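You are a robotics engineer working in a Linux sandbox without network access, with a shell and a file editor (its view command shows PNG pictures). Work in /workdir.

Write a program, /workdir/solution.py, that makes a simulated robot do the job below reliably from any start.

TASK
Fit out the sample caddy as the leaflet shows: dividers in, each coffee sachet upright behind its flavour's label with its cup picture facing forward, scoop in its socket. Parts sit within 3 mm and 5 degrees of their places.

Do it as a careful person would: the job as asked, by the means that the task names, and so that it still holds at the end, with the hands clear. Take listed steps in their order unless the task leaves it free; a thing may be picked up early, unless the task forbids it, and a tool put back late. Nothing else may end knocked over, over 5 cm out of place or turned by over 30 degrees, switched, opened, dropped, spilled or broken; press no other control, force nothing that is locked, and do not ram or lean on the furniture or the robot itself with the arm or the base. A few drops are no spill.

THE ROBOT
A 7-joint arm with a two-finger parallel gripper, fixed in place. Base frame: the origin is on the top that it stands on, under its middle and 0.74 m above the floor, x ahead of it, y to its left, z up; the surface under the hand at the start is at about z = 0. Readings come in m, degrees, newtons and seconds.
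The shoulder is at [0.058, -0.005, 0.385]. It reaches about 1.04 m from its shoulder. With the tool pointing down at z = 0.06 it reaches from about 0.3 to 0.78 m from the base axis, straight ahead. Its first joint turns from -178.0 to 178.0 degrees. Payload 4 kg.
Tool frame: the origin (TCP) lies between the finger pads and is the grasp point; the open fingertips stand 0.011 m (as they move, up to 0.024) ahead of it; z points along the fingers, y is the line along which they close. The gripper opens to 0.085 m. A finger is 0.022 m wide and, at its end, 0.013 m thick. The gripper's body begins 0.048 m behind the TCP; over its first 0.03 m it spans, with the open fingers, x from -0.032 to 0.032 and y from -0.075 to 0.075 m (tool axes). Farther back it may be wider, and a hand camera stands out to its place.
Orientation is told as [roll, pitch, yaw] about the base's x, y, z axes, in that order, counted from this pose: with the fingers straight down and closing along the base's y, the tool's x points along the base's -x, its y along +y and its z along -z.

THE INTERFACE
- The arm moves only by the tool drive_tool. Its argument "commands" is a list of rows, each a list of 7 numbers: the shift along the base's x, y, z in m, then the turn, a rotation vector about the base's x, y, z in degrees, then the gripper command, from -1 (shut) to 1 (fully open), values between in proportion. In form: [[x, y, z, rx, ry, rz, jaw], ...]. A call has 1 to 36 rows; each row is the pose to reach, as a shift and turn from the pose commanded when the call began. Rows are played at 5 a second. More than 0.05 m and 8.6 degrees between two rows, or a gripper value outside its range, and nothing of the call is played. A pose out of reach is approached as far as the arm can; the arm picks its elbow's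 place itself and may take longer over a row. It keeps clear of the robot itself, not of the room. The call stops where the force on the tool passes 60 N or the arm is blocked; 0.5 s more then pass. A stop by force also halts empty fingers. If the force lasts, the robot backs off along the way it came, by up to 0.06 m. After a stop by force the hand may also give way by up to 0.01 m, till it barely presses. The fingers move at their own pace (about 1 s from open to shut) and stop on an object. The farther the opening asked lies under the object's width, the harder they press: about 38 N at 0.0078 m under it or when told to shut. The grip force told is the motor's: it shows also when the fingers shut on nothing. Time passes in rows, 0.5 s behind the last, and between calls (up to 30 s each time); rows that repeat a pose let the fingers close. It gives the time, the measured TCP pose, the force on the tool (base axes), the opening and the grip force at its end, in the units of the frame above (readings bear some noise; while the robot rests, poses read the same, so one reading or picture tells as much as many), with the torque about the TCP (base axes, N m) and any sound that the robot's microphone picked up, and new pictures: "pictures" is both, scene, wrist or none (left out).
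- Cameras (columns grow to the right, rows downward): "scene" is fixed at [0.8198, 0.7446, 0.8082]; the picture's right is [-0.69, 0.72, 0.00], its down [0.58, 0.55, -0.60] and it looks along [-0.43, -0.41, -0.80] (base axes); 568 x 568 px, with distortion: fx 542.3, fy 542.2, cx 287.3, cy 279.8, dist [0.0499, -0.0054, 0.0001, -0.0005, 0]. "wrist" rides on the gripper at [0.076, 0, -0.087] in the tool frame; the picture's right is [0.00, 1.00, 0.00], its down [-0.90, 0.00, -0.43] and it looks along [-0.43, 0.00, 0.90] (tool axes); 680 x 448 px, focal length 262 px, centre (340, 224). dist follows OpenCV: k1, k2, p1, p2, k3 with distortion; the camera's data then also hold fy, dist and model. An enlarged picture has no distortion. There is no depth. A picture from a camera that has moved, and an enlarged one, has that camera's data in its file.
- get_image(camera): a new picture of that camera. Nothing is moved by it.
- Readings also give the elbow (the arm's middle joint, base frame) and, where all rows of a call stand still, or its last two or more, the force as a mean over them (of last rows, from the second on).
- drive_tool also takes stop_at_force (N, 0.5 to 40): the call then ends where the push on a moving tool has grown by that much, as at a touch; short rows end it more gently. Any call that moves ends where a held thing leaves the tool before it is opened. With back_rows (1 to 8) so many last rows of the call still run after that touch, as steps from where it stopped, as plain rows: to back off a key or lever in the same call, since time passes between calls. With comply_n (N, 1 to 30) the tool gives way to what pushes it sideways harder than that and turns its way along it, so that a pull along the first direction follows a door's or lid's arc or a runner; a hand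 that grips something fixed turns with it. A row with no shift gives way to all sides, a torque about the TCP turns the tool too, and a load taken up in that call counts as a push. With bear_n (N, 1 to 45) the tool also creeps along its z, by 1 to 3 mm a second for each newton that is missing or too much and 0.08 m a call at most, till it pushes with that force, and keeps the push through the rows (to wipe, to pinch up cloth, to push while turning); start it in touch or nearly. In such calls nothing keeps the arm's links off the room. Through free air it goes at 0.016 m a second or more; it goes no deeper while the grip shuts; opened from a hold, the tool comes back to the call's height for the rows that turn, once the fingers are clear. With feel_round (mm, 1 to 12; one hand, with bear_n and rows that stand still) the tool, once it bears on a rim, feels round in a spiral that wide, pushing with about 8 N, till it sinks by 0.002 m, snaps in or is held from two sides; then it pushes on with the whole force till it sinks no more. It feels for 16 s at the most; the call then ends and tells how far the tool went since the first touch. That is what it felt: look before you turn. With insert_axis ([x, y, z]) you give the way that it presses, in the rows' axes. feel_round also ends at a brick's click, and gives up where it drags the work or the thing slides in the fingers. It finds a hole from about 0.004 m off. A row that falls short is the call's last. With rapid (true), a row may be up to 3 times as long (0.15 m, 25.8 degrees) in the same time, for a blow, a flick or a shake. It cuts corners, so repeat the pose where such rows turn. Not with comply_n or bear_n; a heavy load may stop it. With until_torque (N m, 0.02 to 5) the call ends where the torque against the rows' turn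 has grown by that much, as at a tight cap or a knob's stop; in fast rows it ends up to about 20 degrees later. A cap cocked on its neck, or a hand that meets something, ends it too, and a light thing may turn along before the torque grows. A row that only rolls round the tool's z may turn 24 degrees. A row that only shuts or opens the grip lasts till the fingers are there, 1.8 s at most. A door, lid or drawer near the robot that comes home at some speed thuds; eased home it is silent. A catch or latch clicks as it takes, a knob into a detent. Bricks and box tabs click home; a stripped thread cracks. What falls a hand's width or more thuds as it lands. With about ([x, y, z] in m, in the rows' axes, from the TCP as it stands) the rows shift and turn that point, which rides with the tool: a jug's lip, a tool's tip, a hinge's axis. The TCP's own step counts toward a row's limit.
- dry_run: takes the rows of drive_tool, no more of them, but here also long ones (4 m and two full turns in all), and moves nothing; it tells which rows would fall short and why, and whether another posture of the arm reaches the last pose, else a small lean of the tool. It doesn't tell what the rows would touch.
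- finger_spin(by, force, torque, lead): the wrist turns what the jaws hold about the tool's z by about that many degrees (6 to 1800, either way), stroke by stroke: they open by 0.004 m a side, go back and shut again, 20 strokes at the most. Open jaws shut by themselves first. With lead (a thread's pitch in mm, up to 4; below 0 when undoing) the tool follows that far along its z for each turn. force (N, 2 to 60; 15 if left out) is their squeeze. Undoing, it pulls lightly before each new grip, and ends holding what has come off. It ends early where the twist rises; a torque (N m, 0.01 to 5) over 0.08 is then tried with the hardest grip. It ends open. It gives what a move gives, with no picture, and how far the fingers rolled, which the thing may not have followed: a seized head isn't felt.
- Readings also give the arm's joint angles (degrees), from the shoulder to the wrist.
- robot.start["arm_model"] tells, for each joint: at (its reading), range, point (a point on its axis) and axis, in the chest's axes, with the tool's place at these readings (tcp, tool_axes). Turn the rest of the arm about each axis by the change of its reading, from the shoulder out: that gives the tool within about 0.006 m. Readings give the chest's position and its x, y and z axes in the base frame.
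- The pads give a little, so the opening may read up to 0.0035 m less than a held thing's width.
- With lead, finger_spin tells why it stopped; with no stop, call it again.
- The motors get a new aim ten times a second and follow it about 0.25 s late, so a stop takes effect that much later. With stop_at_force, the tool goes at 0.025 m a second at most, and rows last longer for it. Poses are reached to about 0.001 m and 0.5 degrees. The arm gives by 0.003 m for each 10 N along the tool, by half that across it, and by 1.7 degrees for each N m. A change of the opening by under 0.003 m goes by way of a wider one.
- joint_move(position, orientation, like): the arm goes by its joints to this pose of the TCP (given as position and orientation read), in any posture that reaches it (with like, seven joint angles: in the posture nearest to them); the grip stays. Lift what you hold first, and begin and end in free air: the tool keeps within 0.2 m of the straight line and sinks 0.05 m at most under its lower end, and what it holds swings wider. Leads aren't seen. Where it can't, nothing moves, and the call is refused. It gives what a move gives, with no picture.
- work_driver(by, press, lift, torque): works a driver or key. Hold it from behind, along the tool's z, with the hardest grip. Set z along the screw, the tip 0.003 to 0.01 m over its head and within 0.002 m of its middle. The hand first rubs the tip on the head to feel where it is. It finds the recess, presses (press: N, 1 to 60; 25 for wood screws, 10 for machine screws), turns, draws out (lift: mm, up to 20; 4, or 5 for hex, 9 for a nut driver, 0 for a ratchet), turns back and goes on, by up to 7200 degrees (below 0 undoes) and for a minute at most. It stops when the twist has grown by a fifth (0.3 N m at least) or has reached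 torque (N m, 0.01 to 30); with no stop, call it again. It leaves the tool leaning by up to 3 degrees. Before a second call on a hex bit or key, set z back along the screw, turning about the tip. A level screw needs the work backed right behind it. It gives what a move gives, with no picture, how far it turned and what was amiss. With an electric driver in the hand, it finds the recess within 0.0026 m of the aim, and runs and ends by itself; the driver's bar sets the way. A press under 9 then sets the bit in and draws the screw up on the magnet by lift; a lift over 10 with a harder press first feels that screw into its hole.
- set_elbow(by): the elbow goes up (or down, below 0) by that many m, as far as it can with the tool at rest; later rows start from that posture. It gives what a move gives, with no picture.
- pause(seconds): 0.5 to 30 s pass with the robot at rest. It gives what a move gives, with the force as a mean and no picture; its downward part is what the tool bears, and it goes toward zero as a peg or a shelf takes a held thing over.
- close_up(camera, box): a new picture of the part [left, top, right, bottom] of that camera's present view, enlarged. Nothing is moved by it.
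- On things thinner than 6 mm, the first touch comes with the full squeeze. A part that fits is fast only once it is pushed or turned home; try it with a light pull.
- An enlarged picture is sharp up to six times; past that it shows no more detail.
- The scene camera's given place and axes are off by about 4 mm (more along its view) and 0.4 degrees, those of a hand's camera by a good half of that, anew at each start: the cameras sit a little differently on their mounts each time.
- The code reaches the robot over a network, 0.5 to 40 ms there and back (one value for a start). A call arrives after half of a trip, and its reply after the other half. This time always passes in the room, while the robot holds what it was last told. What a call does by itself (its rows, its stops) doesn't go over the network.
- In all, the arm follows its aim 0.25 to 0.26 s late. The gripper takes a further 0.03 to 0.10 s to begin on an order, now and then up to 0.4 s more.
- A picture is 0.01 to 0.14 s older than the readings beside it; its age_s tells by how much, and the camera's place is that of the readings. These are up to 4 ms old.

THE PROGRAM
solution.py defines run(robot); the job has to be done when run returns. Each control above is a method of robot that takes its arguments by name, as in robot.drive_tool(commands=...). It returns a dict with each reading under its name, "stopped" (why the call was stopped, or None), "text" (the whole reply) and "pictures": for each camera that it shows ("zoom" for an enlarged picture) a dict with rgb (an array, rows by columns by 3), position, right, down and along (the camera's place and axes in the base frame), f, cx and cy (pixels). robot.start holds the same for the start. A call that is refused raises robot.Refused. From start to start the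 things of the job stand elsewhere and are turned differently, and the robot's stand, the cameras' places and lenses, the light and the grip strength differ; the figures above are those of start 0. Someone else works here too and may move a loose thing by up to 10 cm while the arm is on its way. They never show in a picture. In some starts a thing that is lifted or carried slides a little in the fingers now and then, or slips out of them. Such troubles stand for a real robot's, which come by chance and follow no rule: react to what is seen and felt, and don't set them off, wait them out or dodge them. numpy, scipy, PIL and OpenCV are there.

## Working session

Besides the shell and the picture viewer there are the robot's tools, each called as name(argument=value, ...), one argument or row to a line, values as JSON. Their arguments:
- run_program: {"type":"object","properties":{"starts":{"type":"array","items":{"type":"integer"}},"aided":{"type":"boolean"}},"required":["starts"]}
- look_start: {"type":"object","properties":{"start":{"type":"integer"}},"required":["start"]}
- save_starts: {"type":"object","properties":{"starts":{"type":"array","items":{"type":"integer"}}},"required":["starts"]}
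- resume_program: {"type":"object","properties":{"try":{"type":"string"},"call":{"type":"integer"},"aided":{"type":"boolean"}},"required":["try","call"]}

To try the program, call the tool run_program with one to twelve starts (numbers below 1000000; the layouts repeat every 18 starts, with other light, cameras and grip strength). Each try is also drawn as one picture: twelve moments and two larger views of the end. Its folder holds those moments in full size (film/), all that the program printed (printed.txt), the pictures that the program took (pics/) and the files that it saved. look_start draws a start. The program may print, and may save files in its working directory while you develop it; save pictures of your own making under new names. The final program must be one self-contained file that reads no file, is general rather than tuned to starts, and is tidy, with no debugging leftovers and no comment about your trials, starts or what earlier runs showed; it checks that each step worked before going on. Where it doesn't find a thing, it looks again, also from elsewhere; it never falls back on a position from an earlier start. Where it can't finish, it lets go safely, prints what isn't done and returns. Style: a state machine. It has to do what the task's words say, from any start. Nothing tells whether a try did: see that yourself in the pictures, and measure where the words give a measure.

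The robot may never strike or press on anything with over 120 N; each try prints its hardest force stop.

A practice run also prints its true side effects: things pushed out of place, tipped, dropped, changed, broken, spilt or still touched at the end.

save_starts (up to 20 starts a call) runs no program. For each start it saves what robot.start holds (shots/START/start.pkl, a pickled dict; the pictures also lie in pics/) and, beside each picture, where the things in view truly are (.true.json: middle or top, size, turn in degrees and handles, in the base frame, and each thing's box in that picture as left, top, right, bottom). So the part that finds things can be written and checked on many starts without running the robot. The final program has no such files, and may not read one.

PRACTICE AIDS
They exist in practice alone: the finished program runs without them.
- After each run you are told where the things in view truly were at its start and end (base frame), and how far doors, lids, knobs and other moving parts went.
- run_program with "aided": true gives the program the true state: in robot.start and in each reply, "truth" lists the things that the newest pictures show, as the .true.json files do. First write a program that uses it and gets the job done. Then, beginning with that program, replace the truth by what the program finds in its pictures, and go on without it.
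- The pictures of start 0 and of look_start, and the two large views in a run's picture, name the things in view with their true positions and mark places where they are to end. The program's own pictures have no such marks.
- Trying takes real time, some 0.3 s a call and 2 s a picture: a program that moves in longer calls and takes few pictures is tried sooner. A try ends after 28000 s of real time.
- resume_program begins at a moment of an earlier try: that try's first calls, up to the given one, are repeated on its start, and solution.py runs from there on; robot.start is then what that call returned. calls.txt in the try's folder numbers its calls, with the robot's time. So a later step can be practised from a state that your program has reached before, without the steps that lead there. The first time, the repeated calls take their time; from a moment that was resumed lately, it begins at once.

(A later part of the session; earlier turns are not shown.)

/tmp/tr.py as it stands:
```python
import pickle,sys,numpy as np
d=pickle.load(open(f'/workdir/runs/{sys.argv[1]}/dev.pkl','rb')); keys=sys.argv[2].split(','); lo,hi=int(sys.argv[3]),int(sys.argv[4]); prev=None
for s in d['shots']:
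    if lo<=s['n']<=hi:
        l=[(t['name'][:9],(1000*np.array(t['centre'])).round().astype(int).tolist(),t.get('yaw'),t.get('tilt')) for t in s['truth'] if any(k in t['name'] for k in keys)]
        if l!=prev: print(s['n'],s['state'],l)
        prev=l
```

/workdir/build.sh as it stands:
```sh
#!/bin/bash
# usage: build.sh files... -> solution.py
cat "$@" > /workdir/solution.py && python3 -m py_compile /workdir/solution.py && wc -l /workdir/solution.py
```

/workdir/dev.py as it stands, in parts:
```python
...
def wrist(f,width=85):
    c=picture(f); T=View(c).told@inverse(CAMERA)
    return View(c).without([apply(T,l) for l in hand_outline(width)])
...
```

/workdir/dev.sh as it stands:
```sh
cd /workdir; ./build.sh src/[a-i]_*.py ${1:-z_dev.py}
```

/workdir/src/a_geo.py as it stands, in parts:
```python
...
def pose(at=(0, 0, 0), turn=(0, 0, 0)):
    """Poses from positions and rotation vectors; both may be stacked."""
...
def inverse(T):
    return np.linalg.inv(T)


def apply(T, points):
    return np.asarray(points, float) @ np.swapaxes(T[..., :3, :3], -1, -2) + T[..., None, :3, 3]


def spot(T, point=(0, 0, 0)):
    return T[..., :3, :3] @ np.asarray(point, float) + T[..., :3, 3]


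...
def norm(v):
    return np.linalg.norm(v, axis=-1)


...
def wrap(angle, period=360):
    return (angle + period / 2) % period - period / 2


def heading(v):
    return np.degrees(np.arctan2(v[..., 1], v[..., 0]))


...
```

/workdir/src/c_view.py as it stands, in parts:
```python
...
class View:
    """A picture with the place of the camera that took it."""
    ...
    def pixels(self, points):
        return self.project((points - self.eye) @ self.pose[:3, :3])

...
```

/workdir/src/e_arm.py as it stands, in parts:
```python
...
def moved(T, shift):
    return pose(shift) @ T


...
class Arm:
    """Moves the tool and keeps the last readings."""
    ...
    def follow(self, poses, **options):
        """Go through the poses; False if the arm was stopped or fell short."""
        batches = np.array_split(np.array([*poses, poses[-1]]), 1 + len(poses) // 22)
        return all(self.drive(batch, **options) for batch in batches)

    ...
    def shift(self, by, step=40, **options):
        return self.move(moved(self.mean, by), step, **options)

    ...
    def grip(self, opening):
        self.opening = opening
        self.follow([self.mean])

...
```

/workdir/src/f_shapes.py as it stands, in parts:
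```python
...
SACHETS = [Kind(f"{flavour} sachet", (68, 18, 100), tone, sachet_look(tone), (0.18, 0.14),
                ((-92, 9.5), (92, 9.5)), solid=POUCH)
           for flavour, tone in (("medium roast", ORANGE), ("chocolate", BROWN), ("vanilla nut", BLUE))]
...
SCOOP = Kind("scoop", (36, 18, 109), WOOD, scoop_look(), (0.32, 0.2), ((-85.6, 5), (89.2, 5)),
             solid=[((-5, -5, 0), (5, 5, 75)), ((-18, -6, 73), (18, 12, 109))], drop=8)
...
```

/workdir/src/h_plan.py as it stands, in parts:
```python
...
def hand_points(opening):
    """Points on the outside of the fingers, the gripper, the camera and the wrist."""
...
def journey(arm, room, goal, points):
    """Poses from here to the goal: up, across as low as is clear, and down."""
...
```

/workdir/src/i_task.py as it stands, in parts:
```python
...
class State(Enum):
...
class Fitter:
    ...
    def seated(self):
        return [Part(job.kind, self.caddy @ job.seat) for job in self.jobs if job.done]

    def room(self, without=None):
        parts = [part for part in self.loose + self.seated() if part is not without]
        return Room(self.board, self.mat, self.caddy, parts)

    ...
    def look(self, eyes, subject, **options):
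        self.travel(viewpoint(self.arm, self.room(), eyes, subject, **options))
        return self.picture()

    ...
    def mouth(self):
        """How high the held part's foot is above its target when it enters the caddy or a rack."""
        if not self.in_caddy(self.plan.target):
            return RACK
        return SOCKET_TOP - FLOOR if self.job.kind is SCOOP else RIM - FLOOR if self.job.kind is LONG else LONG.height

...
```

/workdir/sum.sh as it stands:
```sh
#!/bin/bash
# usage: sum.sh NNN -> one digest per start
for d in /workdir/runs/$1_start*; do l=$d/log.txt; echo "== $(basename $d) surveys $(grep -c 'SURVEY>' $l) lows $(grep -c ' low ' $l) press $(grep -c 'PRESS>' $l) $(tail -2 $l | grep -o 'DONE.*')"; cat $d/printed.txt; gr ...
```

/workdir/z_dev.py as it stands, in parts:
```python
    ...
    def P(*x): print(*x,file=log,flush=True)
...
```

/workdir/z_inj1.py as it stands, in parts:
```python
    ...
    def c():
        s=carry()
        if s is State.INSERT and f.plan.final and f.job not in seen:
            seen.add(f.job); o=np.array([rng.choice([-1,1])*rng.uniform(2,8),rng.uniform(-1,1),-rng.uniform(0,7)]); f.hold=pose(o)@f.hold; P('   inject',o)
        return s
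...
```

```bash
cd /workdir && head -3 runs/025_start54/log.txt | cut -c1-900; for s in 54 58 60 62; do echo == $s; grep "inject\| low \|CHOOSE>AIM\|ADJ \|>SURVEY\|FINAL\|PUT_BACK>" runs/025_start$s/log.txt | sed 's/  */ /g; s/\[ /[/g; s/ \]/]/g; s/CHOOSE>AIM #[0-9]* t[0-9]* cpu[0-9]*//; s/ aim.*end/ e/; s/calls/c/; s/ F .*//; s/low //' | cut -c1-150 | tr '\n' ';' | sed 's/; \([a-z]* [a-z]* \)/\n\1/g'; echo; done
```

```text
['stopped', 'text', 'time', 'position', 'orientation', 'force', 'mean force', 'torque', 'width', 'finger_force', 'joint angles', 'elbow', 'chest position', 'chest axes', 'truth', 'pictures'] time: 1.6
position: [0.1522, 0.5029, 0.2704]
orientation: [0.0, 0.0, 0.0]
== 54
LOCATE>SURVEY #2 t2 cpu2
long divider back grooves; inject [6. 0. -6.1]; [1.2 -1.1 48.8] e 1 c 4; [-1.7 -0.6 48.5] e 1 c 3; [-4.1 0.2 45.5] e 1 c 3; [-5.3 -0.4 5.7] e 0 c 4
long divider front grooves; inject [2.6 -0.5 -0.]; [-1.1 0.6 40.3] e 1 c 5; [-2.2 -0.5 0.6] e 0 c 4
short divider left slots; inject [3. -0.7 -2.6]; [-2.3 -0.5 18.4] e 0 c 8
short divider right slots; inject [-3.8 1. -0.7]; [-0. -1. 44.9] e -1 c 4; [1.7 -0.4 44.8] e -1 c 13; [4.5 -0.4 13.8] e 0 c 13
medium roast sachet back row; inject [-5.2 -0.9 -5.1]; [-0.7 -0.2 49.5] e -1 c 5; [1.9 -0.2 49.9] e -1 c 4; [4.1 1.3 5.] e 0 c 4
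chocolate sachet back row; inject [-3.8 -0.3 -3.5]; [-0. -0.1 3.4] e 0 c 4;CHECK>GRASP #223 t359 cpu0 true-est [-3. -0.7 0.] -0.0 0 ADJ [-3.2 -1.7 -0. 0.2 0.]
vanilla nut sachet back row; inject [-6.1 -1. -1.2]; [-1. 0.6 56.8] e -1 c 5; [1.3 -0.4 56.6] e -1 c 5; [3.7 -0.5 1.1] e 0 c 4;CHECK>GRASP #267 t422 cpu0 true-est [-2. -1.7 0.] -0.0 0 ADJ [-2.5 -2. 0. 0.6 0.]; scoop socket; inject [-5.6 -0.8 -6.3]; [1.1 -0.5 42.5] e 0 c 5; [0.4 1.7 42.7] e 0 c 5; [-0.2 -2.2 42.6] e 0 c 5; [2.1 0.6 42.5] e 0 c 4; [-2.1 -0.1 42.6] e 0 c 4; [6.3 -1.5 6.7] e 0 c 13;FINAL 1.0/0 1.0/0 0.0/3 0.0/3 1.0/0 1.4/0 1.0/0 BAD-26.0/0 BAD-25.0/0 BAD-25.0/0 BAD-52.0/0 BAD-51.0/0 BAD-51.0/0 1.5/0 rss 282 caddy [-4.8 -72.9 0. 0;
== 58
LOCATE>SURVEY #2 t2 cpu1
long divider back grooves; inject [7.8 -0.1 -3.3]; [0.6 0. 45.4] e 1 c 4; [-1.8 -0.1 44.7] e 1 c 3; [-3.4 0. 43.] e 1 c 4; [-6.5 0.1 41.4] e 1 c 3; [-8. 0.8 39.5] e 1 c 4; [-9.2 -0.9 2.9] e 0 c 9
long divider front grooves; inject [-4.5 0.6 -5.6]; [-0.7 0.1 49.2] e -1 c 3; [2.5 -0.6 46.3] e -1 c 3; [4.8 -0.8 5.8] e 0 c 17
short divider left slots; inject [8. -0.7 -0.3]; [1. 0.2 50.4] e 1 c 4; [-1.6 0.5 50.5] e 1 c 4; [-3.1 0.9 50.3] e 1 c 4; [-5.8 1.2 50.5] e 1 c 4; [-8. 0.5 18.] e 0 c 10
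short divider right slots; inject [7. -1. -3.4]; [0.1 0.2 47.5] e 1 c 3; [-1.7 0.2 47.6] e 1 c 3; [-4.2 0.3 48.] e 1 c 4; [-6.1 -0.4 17.8] e 0 c 3
medium roast sachet back row; inject [-2.9 0.8 -1.]; [0.2 -0.4 45.5] e -1 c 4; [2.3 0.7 0.8] e 0 c 4
chocolate sachet back row; inject [-7.7 -0.5 -0.6]; [-0.9 -0.8 56.1] e -1 c 5; [1.1 0.3 56.1] e -1 c 4; [3.8 0.6 56.4] e -1 c 4; [6.5 0.2 0.7] e 0 c 4;CHECK>GRASP #278 t425 cpu0 true-est [-1.4 -0.7 0.] -0.0 0 ADJ [-1.7 -1.4 0. -0.2 0.]
vanilla nut sachet back row; inject [-6.5 -0.8 -4.2]; [-0.3 0.3 60.9] e -1 c 3; [1.2 -0.1 60.6] e -1 c 4; [3.6 0.9 60.5] e -1 c 4; [5.8 0.1 5.2] e 0 c 4;CHECK>GRASP #325 t489 cpu0 true-est [-1.4 -0.7 0.] -0.0 0 ADJ [-1.5 -1.8 -0. 0.4 0.]; scoop socket; inject [-3.2 0.5 -1.7]; [-0.2 0.3 37.6] e 0 c 5; [0.1 2.6 37.8] e 0 c 5; [0.1 -1.1 37.6] e 0 c 4; [2.3 0.5 37.5] e 0 c 5; [-2.4 0.5 37.8] e 0 c 4; [4.9 -0.5 1.5] e 0 c 13;FINAL 1.0/0 1.0/0 1.0/1 1.0/1 2.2/0 0.0/0 1.0/1 BAD-27.1/0 BAD-26.0/0 BAD-27.0/1 BAD-53.0/0 BAD-52.0/0 BAD-53.0/1 2.3/0 rss 284 caddy [-5. -70.8 0. -0;
== 60
LOCATE>SURVEY #2 t2 cpu2
long divider back grooves; inject [4. 0.9 -4.8]; [0.6 -0.7 48.6] e 1 c 3; [-2.3 -0.3 45.3] e 1 c 4; [-4. -0.4 4.7] e 0 c 16
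long divider front grooves; inject [5.3 -0.8 -2.6]; [1.4 0.7 46.7] e 1 c 3; [-0.9 0.9 44.3] e 1 c 4; [-5.5 1.1 38.9] e 1 c 4; [-4.4 -0.4 2.4] e 0 c 9
short divider left slots; inject [6.9 -0.9 -4.3]; [0.4 -0.6 48.8] e 1 c 4; [-1.6 -0.9 48.8] e 1 c 5; [-3.6 -0.3 48.9] e 1 c 4; [-6.1 -0.3 21.1] e 0 c 3
short divider right slots; inject [-6.7 0.2 -3.]; [-0.7 0.1 47.6] e -1 c 5; [1.6 0.3 47.8] e -1 c 4; [3.5 0.2 48.] e -1 c 4; [6.7 -0.4 17.5] e 0 c 9
medium roast sachet back row; inject [3.4 0.4 -3.2]; [0.5 -0.8 58.8] e 1 c 4; [-2.9 0.4 3.2] e 0 c 4
chocolate sachet back row; inject [2.7 -0.8 -4.7]; [0.6 -0.4 60.3] e 1 c 3; [-1.5 0. 4.5] e 0 c 4
vanilla nut sachet back row; inject [7.2 0.2 -0.8]; [-0. -0.6 45.3] e 0 c 4; [0.3 1.2 45.3] e 1 c 4; [-2.4 0.8 45.3] e 1 c 4; [-4. 0.8 45.5] e 1 c 3; [-5.8 1.2 0.7] e 0 c 4; scoop socket; inject [-5.8 -0.3 -1.3]; [0.2 -1. 37.2] e 0 c 5; [-1.1 2.1 37.4] e 0 c 5; [-0. -2.1 37.3] e 0 c 4; [4.6 -1.2 1.3] e 0 c 12;FINAL 0.0/0 0.0/0 0.0/0 1.0/0 1.0/0 1.0/0 1.4/0 BAD-27.0/0 BAD-25.0/0 BAD-27.0/0 BAD-53.0/0 BAD-51.0/0 BAD-53.0/0 1.1/0 rss 282 caddy [-5.7 -74.9 0. -;
== 62
LOCATE>SURVEY #2 t2 cpu2
long divider back grooves; inject [5.6 0.1 -5.7]; [-0.1 0.2 46.9] e 1 c 4; [-1.5 0.2 45.3] e 1 c 3; [-5.1 -0.3 43.] e 1 c 3; [-6. -0.2 42.1] e 1 c 4; [-6.7 -0.4 4.9] e 0 c 4
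long divider front grooves; inject [2. -0.8 -4.4]; [-1. 0.1 44.6] e 1 c 5; [-2. 0.1 4.3] e 0 c 14
short divider left slots; inject [3.3 -0.1 -1.1]; [0. 0.3 45.8] e 1 c 4; [-2.2 -0.6 15.7] e 0 c 3
short divider right slots; inject [-3.1 -0.1 -0.9]; [0. 0.5 45.6] e -1 c 5; [2.1 0.5 44.8] e -1 c 4; [4.4 -0.4 16.2] e 0 c 3
medium roast sachet back row; inject [-6. 0.3 -6.]; [-0.1 -0.3 50.4] e -1 c 4; [1.9 -0.6 50.3] e -1 c 4; [4.7 -0.8 50.] e -1 c 5; [5.8 -0.7 50.1] e -1 c 4; [7.6 -1. 9.9] e 0 c 4
chocolate sachet back row; inject [-7.3 0.3 -1.6]; [1. -2.1 56.4] e -1 c 5; [2.1 -1.4 56.5] e -1 c 4; [2.9 -0.4 56.5] e -1 c 5; [5.6 -1.8 1.7] e 0 c 4
vanilla nut sachet back row; inject [-7.4 -0.5 -6.1]; [0.1 -0.6 62.1] e -1 c 3; [2.4 -0.3 61.9] e -1 c 5; [4.3 -0.4 61.8] e -1 c 4; [6.5 -0.3 6.4] e 0 c 4; scoop socket; inject [-2. -1. -4.1]; [0.2 -1.4 40.4] e 0 c 5; [0.2 1.6 40.4] e 0 c 6; [1.5 -0.2 4.4] e 0 c 16;FINAL 1.0/0 1.0/0 1.4/1 1.0/0 1.4/0 2.2/0 1.4/0 BAD-25.0/0 BAD-25.1/0 BAD-25.0/0 BAD-51.0/0 BAD-51.0/0 BAD-51.0/0 0.5/1 rss 280 caddy [-7.4 -76.2 0. -;
```

```bash
cd /workdir && bash dev.sh; cp -r src src_v2
```

```text
1476 /workdir/solution.py
```

run_program(
  starts=[63,64,65,69,70,77],
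  aided=true,
)

```text
start 63: the program ran to its end; ended at 564 s after 325 calls; force stops 0; side effects: none; picture: runs/026_start63/film.png
truly, at the start (base frame, m): long divider middle [0.36, 0.295, 0.036], turned -180.0 degrees; long divider middle [0.36, 0.245, 0.036], turned -180.0 degrees; short divider middle [0.665, 0.43, 0.036], turned -90.0 degrees; short divider middle [0.665, 0.29, 0.036], turned -90.0 degrees; medium roast sachet middle [0.565, 0.25, 0.058], turned 180.0 degrees; medium roast sachet middle [0.145, 0.415, 0.058], turned 180.0 degrees; medium roast sachet middle [0.565, 0.415, 0.058], turned 0.0 degrees; chocolate sachet middle [0.565, 0.47, 0.058], turned 180.0 degrees; chocolate sachet middle [0.145, 0.36, 0.058], turned 0.0 degrees; chocolate sachet middle [0.565, 0.305, 0.058], turned 180.0 degrees; vanilla nut sachet middle [0.565, 0.36, 0.058], turned 180.0 degrees; vanilla nut sachet middle [0.145, 0.305, 0.058], turned 180.0 degrees; vanilla nut sachet middle [0.145, 0.47, 0.058], turned 180.0 degrees; coffee scoop middle [0.05, 0.407, 0.063], turned -180.0 degrees; caddy leaflet middle [0.469, 0.013, 0.133], turned 169.0 degrees; caddy board middle [0.36, 0.36, 0.019], turned -180.0 degrees
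truly, at the end (base frame, m): long divider middle [0.366, 0.422, 0.042], turned -180.0 degrees; long divider middle [0.366, 0.448, 0.042], turned -180.0 degrees; short divider middle [0.327, 0.435, 0.042], turned 89.0 degrees; short divider middle [0.404, 0.435, 0.042], turned -90.0 degrees; medium roast sachet middle [0.442, 0.436, 0.064], turned -180.0 degrees; medium roast sachet middle [0.442, 0.41, 0.064], turned -180.0 degrees; medium roast sachet middle [0.442, 0.462, 0.064], turned -180.0 degrees; chocolate sachet middle [0.365, 0.436, 0.064], turned -180.0 degrees; chocolate sachet middle [0.365, 0.462, 0.064], turned -180.0 degrees; chocolate sachet middle [0.365, 0.409, 0.064], turned -180.0 degrees; vanilla nut sachet middle [0.29, 0.409, 0.064], turned -180.0 degrees; vanilla nut sachet middle [0.29, 0.462, 0.064], turned 180.0 degrees; vanilla nut sachet middle [0.289, 0.435, 0.064], turned -180.0 degrees; coffee scoop middle [0.227, 0.432, 0.069], turned 180.0 degrees; sample caddy middle [0.349, 0.435, 0.034], turned -180.0 degrees; caddy board middle [0.36, 0.36, 0.019], turned -180.0 degrees

start 64: the program ran to its end; ended at 552 s after 312 calls; force stops 0; side effects: none; picture: runs/026_start64/film.png
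truly, at the start (base frame, m): long divider middle [0.295, 0.44, 0.036], turned 90.0 degrees; long divider middle [0.245, 0.44, 0.036], turned 90.0 degrees; short divider middle [0.43, 0.135, 0.036], turned -180.0 degrees; short divider middle [0.29, 0.135, 0.036], turned -180.0 degrees; medium roast sachet middle [0.25, 0.235, 0.058], turned 90.0 degrees; medium roast sachet middle [0.415, 0.655, 0.058], turned 90.0 degrees; medium roast sachet middle [0.415, 0.235, 0.058], turned -90.0 degrees; chocolate sachet middle [0.47, 0.235, 0.058], turned 90.0 degrees; chocolate sachet middle [0.36, 0.655, 0.058], turned -90.0 degrees; chocolate sachet middle [0.305, 0.235, 0.058], turned 90.0 degrees; vanilla nut sachet middle [0.36, 0.235, 0.058], turned 90.0 degrees; vanilla nut sachet middle [0.305, 0.655, 0.058], turned 90.0 degrees; vanilla nut sachet middle [0.47, 0.655, 0.058], turned 90.0 degrees; coffee scoop middle [0.407, 0.75, 0.063], turned 90.0 degrees
truly, at the end (base frame, m): long divider middle [0.422, 0.435, 0.042], turned 90.0 degrees; long divider middle [0.448, 0.436, 0.042], turned 90.0 degrees; short divider middle [0.435, 0.473, 0.042], turned -180.0 degrees; short divider middle [0.435, 0.397, 0.042], turned -180.0 degrees; medium roast sachet middle [0.41, 0.359, 0.064], turned 90.0 degrees; medium roast sachet middle [0.435, 0.359, 0.064], turned 90.0 degrees; medium roast sachet middle [0.462, 0.36, 0.064], turned 90.0 degrees; chocolate sachet middle [0.41, 0.435, 0.064], turned 90.0 degrees; chocolate sachet middle [0.462, 0.436, 0.064], turned 90.0 degrees; chocolate sachet middle [0.435, 0.435, 0.064], turned 90.0 degrees; vanilla nut sachet middle [0.436, 0.511, 0.064], turned 90.0 degrees; vanilla nut sachet middle [0.41, 0.511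, 0.064], turned 90.0 degrees; vanilla nut sachet middle [0.462, 0.511, 0.064], turned 90.0 degrees; coffee scoop middle [0.431, 0.573, 0.069], turned 90.0 degrees; sample caddy middle [0.435, 0.451, 0.034], turned 90.0 degrees; caddy board middle [0.36, 0.44, 0.019], turned 90.0 degrees

start 65: the program ran to its end; ended at 731 s after 395 calls; force stops 0; side effects: none; picture: runs/026_start65/film.png
truly, at the start (base frame, m): long divider middle [0.295, 0.44, 0.036], turned 90.0 degrees; long divider middle [0.245, 0.44, 0.036], turned 90.0 degrees; short divider middle [0.43, 0.135, 0.036], turned -180.0 degrees; short divider middle [0.29, 0.135, 0.036], turned -180.0 degrees; medium roast sachet middle [0.25, 0.235, 0.058], turned 90.0 degrees; medium roast sachet middle [0.415, 0.655, 0.058], turned 90.0 degrees; medium roast sachet middle [0.415, 0.235, 0.058], turned -90.0 degrees; chocolate sachet middle [0.47, 0.235, 0.058], turned 90.0 degrees; chocolate sachet middle [0.36, 0.655, 0.058], turned -90.0 degrees; chocolate sachet middle [0.305, 0.235, 0.058], turned 90.0 degrees; vanilla nut sachet middle [0.36, 0.235, 0.058], turned 90.0 degrees; vanilla nut sachet middle [0.305, 0.655, 0.058], turned 90.0 degrees; vanilla nut sachet middle [0.47, 0.655, 0.058], turned 90.0 degrees; coffee scoop middle [0.409, 0.725, 0.017], turned -78.0 degrees; caddy leaflet middle [0.021, 0.531, 0.133], turned 81.0 degrees
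truly, at the end (base frame, m): long divider middle [0.421, 0.435, 0.042], turned 90.0 degrees; long divider middle [0.447, 0.435, 0.042], turned 90.0 degrees; short divider middle [0.434, 0.473, 0.042], turned 180.0 degrees; short divider middle [0.434, 0.397, 0.042], turned -179.0 degrees; medium roast sachet middle [0.434, 0.359, 0.064], turned 90.0 degrees; medium roast sachet middle [0.459, 0.36, 0.064], turned 90.0 degrees; medium roast sachet middle [0.408, 0.36, 0.064], turned 90.0 degrees; chocolate sachet middle [0.407, 0.434, 0.064], turned 90.0 degrees; chocolate sachet middle [0.46, 0.435, 0.064], turned 90.0 degrees; chocolate sachet middle [0.434, 0.435, 0.064], turned 90.0 degrees; vanilla nut sachet middle [0.433, 0.51, 0.064], turned 90.0 degrees; vanilla nut sachet middle [0.408, 0.51, 0.064], turned 90.0 degrees; vanilla nut sachet middle [0.461, 0.512, 0.064], turned 90.0 degrees; coffee scoop middle [0.43, 0.572, 0.069], turned 90.0 degrees; sample caddy middle [0.434, 0.451, 0.034], turned 90.0 degrees; caddy board middle [0.36, 0.44, 0.019], turned 90.0 degrees

start 69: the program ran to its end; ended at 943 s after 505 calls; force stops 0; side effects: none; picture: runs/026_start69/film.png
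truly, at the start (base frame, m): long divider middle [0.295, 0.44, 0.036], turned 90.0 degrees; long divider middle [0.245, 0.44, 0.036], turned 90.0 degrees; short divider middle [0.43, 0.135, 0.036], turned -180.0 degrees; short divider middle [0.29, 0.135, 0.036], turned -180.0 degrees; medium roast sachet middle [0.25, 0.235, 0.058], turned 90.0 degrees; medium roast sachet middle [0.415, 0.655, 0.058], turned 90.0 degrees; medium roast sachet middle [0.415, 0.235, 0.058], turned -90.0 degrees; chocolate sachet middle [0.47, 0.235, 0.058], turned 90.0 degrees; chocolate sachet middle [0.36, 0.655, 0.058], turned -90.0 degrees; chocolate sachet middle [0.305, 0.235, 0.058], turned 90.0 degrees; vanilla nut sachet middle [0.36, 0.235, 0.058], turned 90.0 degrees; vanilla nut sachet middle [0.305, 0.655, 0.058], turned 90.0 degrees; vanilla nut sachet middle [0.47, 0.655, 0.058], turned 90.0 degrees; coffee scoop middle [0.407, 0.75, 0.063], turned 90.0 degrees; caddy leaflet middle [0.051, 0.551, 0.133], turned 82.0 degrees; caddy board middle [0.36, 0.44, 0.019], turned 90.0 degrees
truly, at the end (base frame, m): long divider middle [0.421, 0.434, 0.042], turned 90.0 degrees; long divider middle [0.447, 0.434, 0.042], turned 90.0 degrees; short divider middle [0.305, 0.161, 0.019], turned 179.0 degrees; short divider middle [0.434, 0.396, 0.042], turned -180.0 degrees; medium roast sachet middle [0.25, 0.235, 0.058], turned 90.0 degrees; medium roast sachet middle [0.415, 0.655, 0.058], turned 90.0 degrees; medium roast sachet middle [0.415, 0.235, 0.058], turned -90.0 degrees; chocolate sachet middle [0.47, 0.235, 0.058], turned 90.0 degrees; chocolate sachet middle [0.36, 0.655, 0.058], turned -90.0 degrees; chocolate sachet middle [0.305, 0.238, 0.058], turned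 90.0 degrees; vanilla nut sachet middle [0.36, 0.235, 0.058], turned 90.0 degrees; vanilla nut sachet middle [0.305, 0.655, 0.058], turned 90.0 degrees; vanilla nut sachet middle [0.47, 0.655, 0.058], turned 90.0 degrees; coffee scoop middle [0.407, 0.75, 0.063], turned 90.0 degrees; sample caddy middle [0.434, 0.45, 0.034], turned 90.0 degrees; caddy board middle [0.36, 0.44, 0.019], turned 90.0 degrees

start 70: the program ran to its end; ended at 568 s after 323 calls; force stops 0; side effects: none; picture: runs/026_start70/film.png
truly, at the start (base frame, m): long divider middle [0.295, 0.44, 0.036], turned 90.0 degrees; long divider middle [0.245, 0.44, 0.036], turned 90.0 degrees; short divider middle [0.43, 0.135, 0.036], turned -180.0 degrees; short divider middle [0.29, 0.135, 0.036], turned -180.0 degrees; medium roast sachet middle [0.25, 0.235, 0.058], turned 90.0 degrees; medium roast sachet middle [0.415, 0.655, 0.058], turned 90.0 degrees; medium roast sachet middle [0.415, 0.235, 0.058], turned -90.0 degrees; chocolate sachet middle [0.47, 0.235, 0.058], turned 90.0 degrees; chocolate sachet middle [0.36, 0.655, 0.058], turned -90.0 degrees; chocolate sachet middle [0.305, 0.235, 0.058], turned 90.0 degrees; vanilla nut sachet middle [0.36, 0.235, 0.058], turned 90.0 degrees; vanilla nut sachet middle [0.305, 0.655, 0.058], turned 90.0 degrees; vanilla nut sachet middle [0.47, 0.655, 0.058], turned 90.0 degrees; coffee scoop middle [0.407, 0.75, 0.063], turned 90.0 degrees; sample caddy middle [0.435, 0.451, 0.034], turned 90.0 degrees; caddy board middle [0.36, 0.44, 0.019], turned 90.0 degrees
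truly, at the end (base frame, m): long divider middle [0.422, 0.436, 0.042], turned 90.0 degrees; long divider middle [0.448, 0.435, 0.042], turned 90.0 degrees; short divider middle [0.435, 0.474, 0.042], turned -179.0 degrees; short divider middle [0.435, 0.397, 0.042], turned 180.0 degrees; medium roast sachet middle [0.435, 0.36, 0.064], turned 90.0 degrees; medium roast sachet middle [0.463, 0.36, 0.064], turned 90.0 degrees; medium roast sachet middle [0.41, 0.359, 0.064], turned 90.0 degrees; chocolate sachet middle [0.409, 0.436, 0.064], turned 90.0 degrees; chocolate sachet middle [0.461, 0.437, 0.064], turned 90.0 degrees; chocolate sachet middle [0.435, 0.435, 0.064], turned 90.0 degrees; vanilla nut sachet middle [0.436, 0.511, 0.064], turned 90.0 degrees; vanilla nut sachet middle [0.41, 0.511, 0.064], turned 90.0 degrees; vanilla nut sachet middle [0.463, 0.512, 0.064], turned 90.0 degrees; coffee scoop middle [0.431, 0.573, 0.069], turned 91.0 degrees; sample caddy middle [0.435, 0.451, 0.034], turned 90.0 degrees; caddy board middle [0.36, 0.44, 0.019], turned 90.0 degrees

start 77: the program ran to its end; ended at 806 s after 407 calls; force stops 0; side effects: none; picture: runs/026_start77/film.png
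truly, at the start (base frame, m): long divider middle [0.36, 0.295, 0.036], turned 180.0 degrees; long divider middle [0.36, 0.245, 0.036], turned 180.0 degrees; short divider middle [0.665, 0.43, 0.036], turned -90.0 degrees; short divider middle [0.665, 0.29, 0.036], turned -90.0 degrees; medium roast sachet middle [0.565, 0.25, 0.058], turned 180.0 degrees; medium roast sachet middle [0.145, 0.415, 0.058], turned 180.0 degrees; medium roast sachet middle [0.565, 0.415, 0.058], turned 0.0 degrees; chocolate sachet middle [0.565, 0.47, 0.058], turned 180.0 degrees; chocolate sachet middle [0.145, 0.36, 0.058], turned 0.0 degrees; chocolate sachet middle [0.565, 0.305, 0.058], turned 180.0 degrees; vanilla nut sachet middle [0.565, 0.36, 0.058], turned 180.0 degrees; vanilla nut sachet middle [0.145, 0.305, 0.058], turned 180.0 degrees; vanilla nut sachet middle [0.145, 0.47, 0.058], turned 180.0 degrees; coffee scoop middle [0.077, 0.429, 0.017], turned -174.0 degrees; sample caddy middle [0.349, 0.435, 0.034], turned 180.0 degrees; caddy board middle [0.36, 0.36, 0.019], turned 180.0 degrees
truly, at the end (base frame, m): long divider middle [0.365, 0.422, 0.042], turned -180.0 degrees; long divider middle [0.365, 0.448, 0.042], turned -180.0 degrees; short divider middle [0.327, 0.434, 0.042], turned 90.0 degrees; short divider middle [0.403, 0.435, 0.042], turned -90.0 degrees; medium roast sachet middle [0.441, 0.434, 0.064], turned -180.0 degrees; medium roast sachet middle [0.442, 0.409, 0.064], turned -180.0 degrees; medium roast sachet middle [0.439, 0.461, 0.064], turned 180.0 degrees; chocolate sachet middle [0.365, 0.41, 0.064], turned -180.0 degrees; chocolate sachet middle [0.365, 0.462, 0.064], turned -180.0 degrees; chocolate sachet middle [0.366,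 0.435, 0.064], turned -180.0 degrees; vanilla nut sachet middle [0.29, 0.436, 0.064], turned 180.0 degrees; vanilla nut sachet middle [0.29, 0.461, 0.064], turned -180.0 degrees; vanilla nut sachet middle [0.289, 0.408, 0.064], turned -180.0 degrees; coffee scoop middle [0.227, 0.431, 0.069], turned -180.0 degrees; sample caddy middle [0.349, 0.435, 0.034], turned -180.0 degrees; caddy board middle [0.36, 0.36, 0.019], turned 180.0 degrees
```

```bash
cd /workdir && ./sum.sh 026
```

```text
== 026_start63 surveys 1 lows 16 press 1 DONE #322 t562 cpu0
FINAL 1.0/0 1.0/0 1.0/0 0.0/1 1.4/0 0.0/0 1.0/0 1.4/0 1.0/0 0.0/0 1.4/0 1.0/0 1.4/0 1.1/0 rss 280 caddy [ -3.2 -74.6   0.    0.    0. ]
== 026_start64 surveys 1 lows 14 press 2 DONE #309 t550 cpu0
FINAL 0.0/0 1.0/0 0.0/0 0.0/0 1.0/0 1.0/0 1.0/0 0.0/0 0.0/0 1.0/0 1.4/0 1.4/0 1.0/0 1.5/0 rss 285 caddy [ -6.9 -75.    0.   -0.4   0. ]
== 026_start65 surveys 2 lows 17 press 2 DONE #392 t729 cpu0
CHOOSE>SURVEY #307 t526 cpu0 scoop socket
FINAL 0.0/0 0.0/0 0.0/1 0.0/0 1.0/0 1.4/0 1.0/0 0.0/0 0.0/0 1.4/0 1.4/0 0.0/0 1.4/0 1.1/0 rss 282 caddy [ -7.4 -74.9   0.   -0.1   0. ]
== 026_start69 surveys 7 lows 39 press 1 DONE #502 t942 cpu0
CARRY>SURVEY #116 t198 cpu0 w 10.7 [ 30.  44.  22.  99. -23.  56.   4.]
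    ! drive_tool 164 None None time: 299.2
    ! joint_move 166 None None  [ 14.7  14.9 -15.5 102.6   4.3  63.3  58.3]
INSERT>PUT_BACK #252 t428 cpu0
    ! drive_tool 254 None None time: 430.1
    ! joint_move 256 None None  [67.3 30.9  9.  77.1 -4.9 72.2 61.7]
RELEASE>SURVEY #265 t453 cpu0
    ! drive_tool 297 None None time: 541.8
    ! joint_move 299 None None  [ 15.6  14.4 -14.6 103.2   4.3  62.7  58.5]
INSERT>PUT_BACK #382 t669 cpu1
    ! drive_tool 384 None None time: 671.5
    ! joint_move 386 None None  [68.2 30.8 10.1 77.3 -5.3 72.2 62.3]
RELEASE>SURVEY #395 t694 cpu0
    ! drive_tool 427 None None time: 767.9
    ! joint_move 429 None None  [ 14.8  14.7 -15.9 102.9   4.7  63.   57.6]
    ! drive_tool 430 stopped in row 9: the held thing left the tool; the commanded pose is now the measured one None  [-61.3  72.1 -43.1 138.2  -9.7  10.4 132. ]
CARRY>SURVEY #432 t779 cpu0 w 9.9 [-67.  66. -44. 136.  -9.  21. 131.]
CHOOSE>SURVEY #455 t811 cpu0 short divider right slots detour [-305.7   70.4    0.    89.9    0. ]
CHOOSE>SURVEY #478 t860 cpu0 short divider right slots detour [-305.9   71.1    0.    89.9    0. ]
FINAL 0.0/0 0.0/0 0.0/1 BAD-76.0/1 BAD-123.3/180 BAD-208.5/0 BAD-157.8/0 BAD-124.6/180 BAD-202.3/0 BAD-149.5/0 BAD-131.1/180 BAD-199.3/0 BAD-145.5/0 BAD-180.7/0 rss 293 c
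== 026_start70 surveys 1 lows 14 press 2 DONE #320 t566 cpu0
CHECK>GRASP #212 t382 cpu1 true-est [ 0.  -1.5  0. ] -0.1 0 ADJ [-0.5 -2.2  0.   0.4  0. ]
FINAL 1.0/0 0.0/0 0.0/0 1.0/1 1.0/0 1.0/0 1.0/0 1.0/0 0.0/0 1.0/0 2.2/0 2.0/0 2.2/0 1.5/1 rss 282 caddy [ -4.7 -74.3   0.   -0.1   0. ]
== 026_start77 surveys 3 lows 18 press 2 DONE #404 t804 cpu0
CHOOSE>SURVEY #290 t527 cpu0 scoop socket
GRASP>SURVEY #319 t630 cpu0 w 22.5 [ 83.  49.  -8. 100.  11.  46.  -2.]
FINAL 0.0/0 0.0/0 0.0/0 1.0/0 1.0/0 1.0/0 1.0/0 1.0/0 1.0/0 1.4/0 2.0/0 1.0/0 1.0/0 1.5/0 rss 286 caddy [ -6.3 -73.6   0.   -0.    0. ]
```

```bash
cd /workdir && awk '/short divider right/{f=1} f' runs/026_start69/log.txt | sed 's/  */ /g; s/\[ /[/g; s/ \]/]/g' | cut -c1-200 | head -48; python3 /tmp/tr.py 026_start69 "short div" 100 500 | grep -o "^[0-9]* [A-Z]*\|('short div', \[[23][^)]*)\|('short div', \[4[^)]*)" | paste -sd' ' | sed 's/ \([0-9]* [A-Z]\)/\n\1/g' | grep short | sed "s/'short div', //g" | uniq -f2 | head -30
```

```text
CHOOSE>AIM #107 t182 cpu0 short divider right slots
AIM>GRASP #109 t187 cpu0 [-306.9 -70.1 0. -90. 0.] moved [-0.3 -0.9 -0.9] true-est [0.6 0.4 0.] 0.1 0 lean 15 cost 14
GRASP>CARRY #113 t195 cpu0 w 4.0 [28. 52. 18. 102. -26. 45. 7.]
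CARRY>SURVEY #116 t198 cpu0 w 10.7 [30. 44. 22. 99. -23. 56. 4.]
SURVEY>MEASURE #133 t216 cpu1
MEASURE>TAKE_STOCK #139 t230 cpu5 [-7.3 -74. 0. 0. 0.] [-0.8 0.5 -3.3] [-1.3 -0.5 -0.1]
TAKE_STOCK>CHOOSE #139 t230 cpu20 |van [-206, 0, 0, 0, 0] 2.2 |cho [214, 0, 0, 180, 0] 2.0 |van [214, 55, 0, 0, 0] 1.9 |sho [-302, -68, 2, 97, 90] 1.8 |van [214, -110, 0, 0, 0] 1.7 |med [-206, -55, 0,
CHOOSE>AIM #139 t230 cpu2 short divider right slots detour [-24.3 34.9 2. 120. 90.]
AIM>GRASP #141 t254 cpu2 [-301.7 -67.6 2. 97.5 90.] moved [0.9 0. 0.] true-est [-0.9 8. -0.1] 0.5 107 lean 15 cost 370
GRASP>CARRY #145 t264 cpu0 w 72.7 [14. 53. -0. 118. -65. 16. -32.]
CARRY>INSERT #147 t268 cpu0 w 72.7 [60. 50. 11. 101. -46. 32. -73.]
 low [-0.3 1.6 1.2] aim [0. 0.] end 0 calls 4 F [-0. 0.3 0.4] 
INSERT>RELEASE #153 t278 cpu0
RELEASE>CHOOSE #155 t280 cpu0
CHOOSE>AIM #155 t280 cpu0 short divider right slots detour [-306.6 71.1 0. 89.9 0.]
AIM>GRASP #157 t283 cpu1 [-25.1 35.1 2. 119.7 90.] moved [0.6 0. 0.] true-est [-0. -0. 0.] 0.2 90 lean 38 cost 190
GRASP>CARRY #162 t294 cpu0 w 72.8 [78. 76. 4. 57. 21. 77. 34.]
 ! drive_tool 164 None None time: 299.2
position: [0.2922, 0.2296, 0.1846]
orientation: [10.8, 23.0, -78.0]
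force: [0.4, 0.3, -0.1]
torque: [-0.01, -0.01, 0.0]
width: 0.0728
fing [-0.7 27.8 -35.7 145. 21. -6.5 49.3]
 ! joint_move 166 None None [14.7 14.9 -15.5 102.6 4.3 63.3 58.3]
CARRY>INSERT #167 t308 cpu0 w 72.8 [-62. 72. -43. 139. -9. 10. 132.]
 low [0.3 -1.1 14.2] aim [0. 0.] end 0 calls 3 F [-0.5 0.9 1.] 
 low [-0.3 1.2 14.3] aim [-0. 1.5] end 0 calls 3 F [0.2 -0.4 0.] 
 low [-0.9 -1.9 14.4] aim [0. -1.5] end 0 calls 3 F [-0.4 0.2 -0.2] 
 low [2.3 0.9 14.1] aim [2.5 0.] end 0 calls 3 F [0.1 -0.6 -0.4] 
 low [-2.4 0.3 13.9] aim [-2.5 -0.] end 0 calls 3 F [0.1 -0.9 0.3] 
 low [6. 1.2 14.1] aim [5. 0.] end 0 calls 4 F [0. 0. 0.] 
 low [-5.1 0.8 14.1] aim [-5. -0.] end 0 calls 3 F [0.4 -0.8 -0.4] 
 low [0. 2.1 14.1] aim [-0. 3.] end 0 calls 4 F [-0. 0.1 0.8] 
 low [0.8 -3.8 14.3] aim [0. -3.] end 0 calls 3 F [-0.3 0.2 -0.2] 
 low [7.4 -0. 13.9] aim [7.5 0.] end 0 calls 3 F [-0.8 -0.4 -0.4] 
 low [-7.5 -0.3 14.2] aim [-7.5 -0.] end 0 calls 3 F [-0.2 -0.9 -0.8] 
 low [10.9 -0.3 14.] aim [10. -0.] end 0 calls 3 F [0.2 0.5 0.2] 
 low [-9.9 -0.5 13.8] aim [-10. 0.] end 0 calls 4 F [-1.1 -0.3 0.9] 
 low [-0.4 1.8 14.] aim [-0. 1.5] end 0 calls 3 F [0.6 -0.1 -0.4] 
 low [0.3 -2.4 14.2] aim [0. -1.5] end 0 calls 4 F [0.1 -0.6 0.7] 
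 low [2.3 1.7 14.1] aim [2.5 0.] end 0 calls 3 F [0.3 0.1 -0.2] 
INSERT>PUT_BACK #252 t428 cpu0
PUT_BACK>CARRY #252 t428 cpu0
 ! drive_tool 254 None None time: 430.1
position: [0.2873, 0.1435, 0.1865]
orientation: [3.5, 46.9, -86.8]
force: [0.3, 0.8, 0.1]
107 CHECK ([430, 135, 36], -180.0, 0) ([434, 396, 42], -180.0, 1)
119 SURVEY ([425, 168, 18], -172.0, 107) ([434, 396, 42], -180.0, 1)
157 AIM ([311, 441, 10], -150.0, 90) ([434, 396, 42], -180.0, 1)
268 SURVEY ([310, 441, 10], -150.0, 90) ([434, 396, 42], -180.0, 1)
398 SURVEY ([311, 438, 10], -149.0, 90) ([434, 396, 42], -180.0, 1)
435 SURVEY ([305, 161, 19], 179.0, 108) ([434, 396, 42], -180.0, 1)
```

View /workdir/runs/026_start69/film.png

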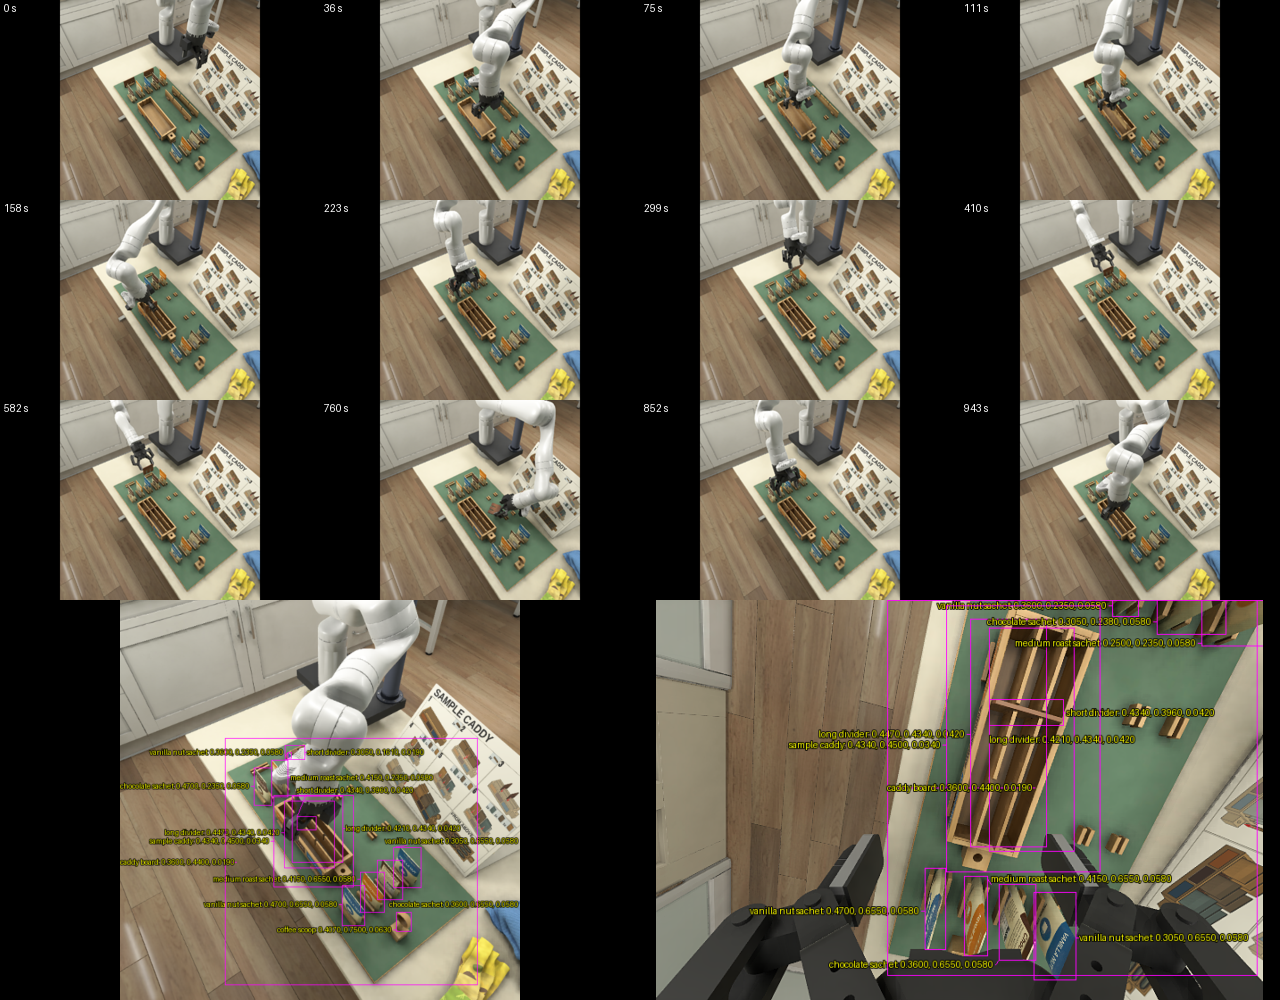

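```bash
cd /workdir && cat > z_peek.py <<'EOF'

def run(robot):
    np.set_printoptions(suppress=True, precision=1)
    arm=Arm(robot); c=robot.get_image(camera='scene'); v=View(c['pictures']['scene']); u,w,_=v.pixels(arm.at[None]); u,w=float(u[0]),float(w[0])
    robot.close_up(camera='scene',box=[int(u-55),int(w-55),int(u+55),int(w+55)]); r=robot.get_image(camera='wrist')
    print(arm.pose.round(2).tolist(),arm.width)
    for t in c['truth']+r['truth']:
        if norm(1000*np.array(t['centre'])-arm.at)<70: print({k:t[k] for k in ('name','centre','yaw','tilt')})
EOF
./build.sh src/[a-i]_*.py z_peek.py
```

```text
1425 /workdir/solution.py
```

resume_program(
  try="runs/026_start69",
  call=172,
  aided=true,
)

```text
start 69: the program ran to its end; ended at 315 s after 3 calls; force stops 0; side effects: none; picture: runs/027_start69/film.png
truly, at the start (base frame, m): long divider middle [0.295, 0.44, 0.036], turned 90.0 degrees; long divider middle [0.245, 0.44, 0.036], turned 90.0 degrees; short divider middle [0.43, 0.135, 0.036], turned -180.0 degrees; short divider middle [0.29, 0.135, 0.036], turned -180.0 degrees; medium roast sachet middle [0.25, 0.235, 0.058], turned 90.0 degrees; medium roast sachet middle [0.415, 0.655, 0.058], turned 90.0 degrees; medium roast sachet middle [0.415, 0.235, 0.058], turned -90.0 degrees; chocolate sachet middle [0.47, 0.235, 0.058], turned 90.0 degrees; chocolate sachet middle [0.36, 0.655, 0.058], turned -90.0 degrees; chocolate sachet middle [0.305, 0.235, 0.058], turned 90.0 degrees; vanilla nut sachet middle [0.36, 0.235, 0.058], turned 90.0 degrees; vanilla nut sachet middle [0.305, 0.655, 0.058], turned 90.0 degrees; vanilla nut sachet middle [0.47, 0.655, 0.058], turned 90.0 degrees; coffee scoop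 middle [0.407, 0.75, 0.063], turned 90.0 degrees; caddy leaflet middle [0.051, 0.551, 0.133], turned 82.0 degrees; caddy board middle [0.36, 0.44, 0.019], turned 90.0 degrees
truly, at the end (base frame, m): long divider middle [0.422, 0.434, 0.042], turned 90.0 degrees; long divider middle [0.448, 0.434, 0.042], turned 90.0 degrees; short divider middle [0.43, 0.135, 0.036], turned -180.0 degrees; short divider middle [0.439, 0.396, 0.075], turned 180.0 degrees; medium roast sachet middle [0.25, 0.235, 0.058], turned 90.0 degrees; medium roast sachet middle [0.415, 0.655, 0.058], turned 90.0 degrees; medium roast sachet middle [0.415, 0.235, 0.058], turned -90.0 degrees; chocolate sachet middle [0.47, 0.235, 0.058], turned 90.0 degrees; chocolate sachet middle [0.36, 0.655, 0.058], turned -90.0 degrees; chocolate sachet middle [0.305, 0.235, 0.058], turned 90.0 degrees; vanilla nut sachet middle [0.36, 0.235, 0.058], turned 90.0 degrees; vanilla nut sachet middle [0.305, 0.655, 0.058], turned 90.0 degrees; vanilla nut sachet middle [0.47, 0.655, 0.058], turned 90.0 degrees; coffee scoop middle [0.407, 0.75, 0.063], turned 90.0 degrees; caddy board middle [0.36, 0.44, 0.019], turned 90.0 degrees; sample caddy middle [0.435, 0.451, 0.034], turned 90.0 degrees
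[[-0.0, 1.0, -0.0, 289.4], [0.61, 0.0, 0.79, 119.1], [0.79, 0.0, -0.61, 65.3], [0.0, 0.0, 0.0, 1.0]] 0.0
```

```bash
cd /workdir && d=$(ls -d runs/027*); cat $d/printed.txt; ls $d/pics | tail -6; python3 - <<EOF
import glob
from PIL import Image
z=Image.open(sorted(glob.glob('$d/pics/*zoom*.png'))[-1]).resize((448,448)); w=Image.open(sorted(glob.glob('$d/pics/*wrist.png'))[-1])
o=Image.new('RGB',(1128,448)); o.paste(z,(0,0)); o.paste(w,(448,0)); o.save('/tmp/o.png')
EOF
```

```text
[[-0.0, 1.0, -0.0, 289.4], [0.61, 0.0, 0.79, 119.1], [0.79, 0.0, -0.61, 65.3], [0.0, 0.0, 0.0, 1.0]] 0.0
206_scene.json
206_scene.png
207_zoom.json
207_zoom.png
208_wrist.json
208_wrist.png
```

View /tmp/o.png

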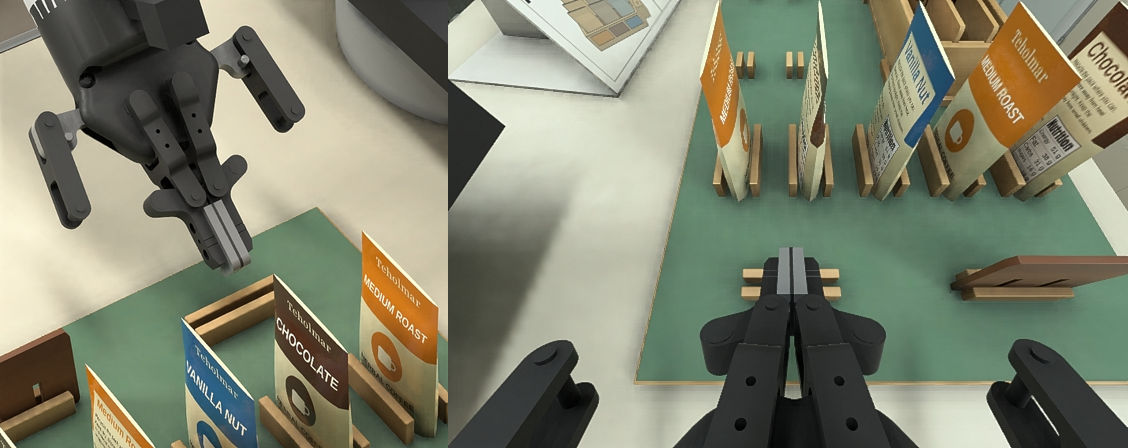

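```bash
cd /workdir && cat > z_drop.py <<'EOF'

def inject(f,P):
    carry=f.carry; arm=f.arm; rng=np.random.default_rng(int(abs(arm.at[0])*10)); ts=f.take_stock; todo={}; drops=[]
    filled=MODE(rng)
    def t():
        if not todo:
            J=f.jobs
            if filled:
                n=rng.integers(4,11)
                for j in J[n:n+3]+J[13:]: todo[j]='drop'
                for j in J[n+3:13]: j.tries=99
            else:
                for j in [J[0],J[2],J[3],*J[4:7],J[13]]: todo[j]='drop'
                J[1].done=True
                for j in J[7:13]: j.tries=99
        return ts()
    def c():
        if f.job not in todo: return carry()
        k=f.job.kind; h=rng.uniform(20,45); early=rng.random()<(0.2 if filled else 0.45)
        arm.shift(h*Z+rng.normal(0,1.5,3),20)
        if not early:
            goal=moved(f.plan.target,(f.mouth()+25)*Z+rng.normal(0,2.5,3))@f.hold
            path=journey(arm,f.room(),goal,np.vstack([hand_points(4),apply(inverse(f.hold),k.body)]))
            arm.follow(path[:max(1,int(len(path)*rng.uniform(.3 if filled else 0.1,1.15 if filled else .6)))])
        at=arm.pose@inverse(f.hold); f.hold=None; arm.grip(arm.width+12); arm.shift(30*Z); f.robot.pause(seconds=1); arm.opening=85
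        place=spot(at)*[1,1,0]+40*Z; n0=LAST()['n']
        for d in (X,Y,-X,-Y): f.look([place+f.board[:3,:3]@d*110+210*Z],[place])
        drops.append(dict(kind=k.name,at=at,n0=n0,n1=LAST()['n'],truth=LAST()['truth'],parts=[(p.kind.name,p.pose) for p in f.loose+(f.seated() if filled else [])]))
        t=min([t for t in LAST()['truth'] if k.name in t['name'] and all(norm(1000*np.array(t['centre'])-spot(p,(0,0,k.height/2)))>9 for n,p in drops[-1]['parts'] if n==k.name)] or [None],key=lambda t:t and norm(1000*np.array(t['centre'])-place))
        drops[-1]['true']=t; pickle.dump(drops,open('drops.pkl','wb'))
        P('   DROP',k.name,spot(inverse(f.board)@at).round(),'->',t and (spot(inverse(f.board),1000*np.array(t['centre'])).round(),round(wrap(t['yaw']-heading(f.board[:3,0]))),t['tilt']))
        if k in SACHETS or k is SCOOP: f.job.tries=99
        else: f.job.done=True
        return State.CHOOSE
    f.carry=c; f.take_stock=t
    if not filled: f.seated=lambda:[]
EOF
echo "MODE=lambda rng:False" > z_mode.py; ./build.sh src/[a-i]_*.py z_drop.py z_mode.py z_dev.py
```

```text
1513 /workdir/solution.py
```

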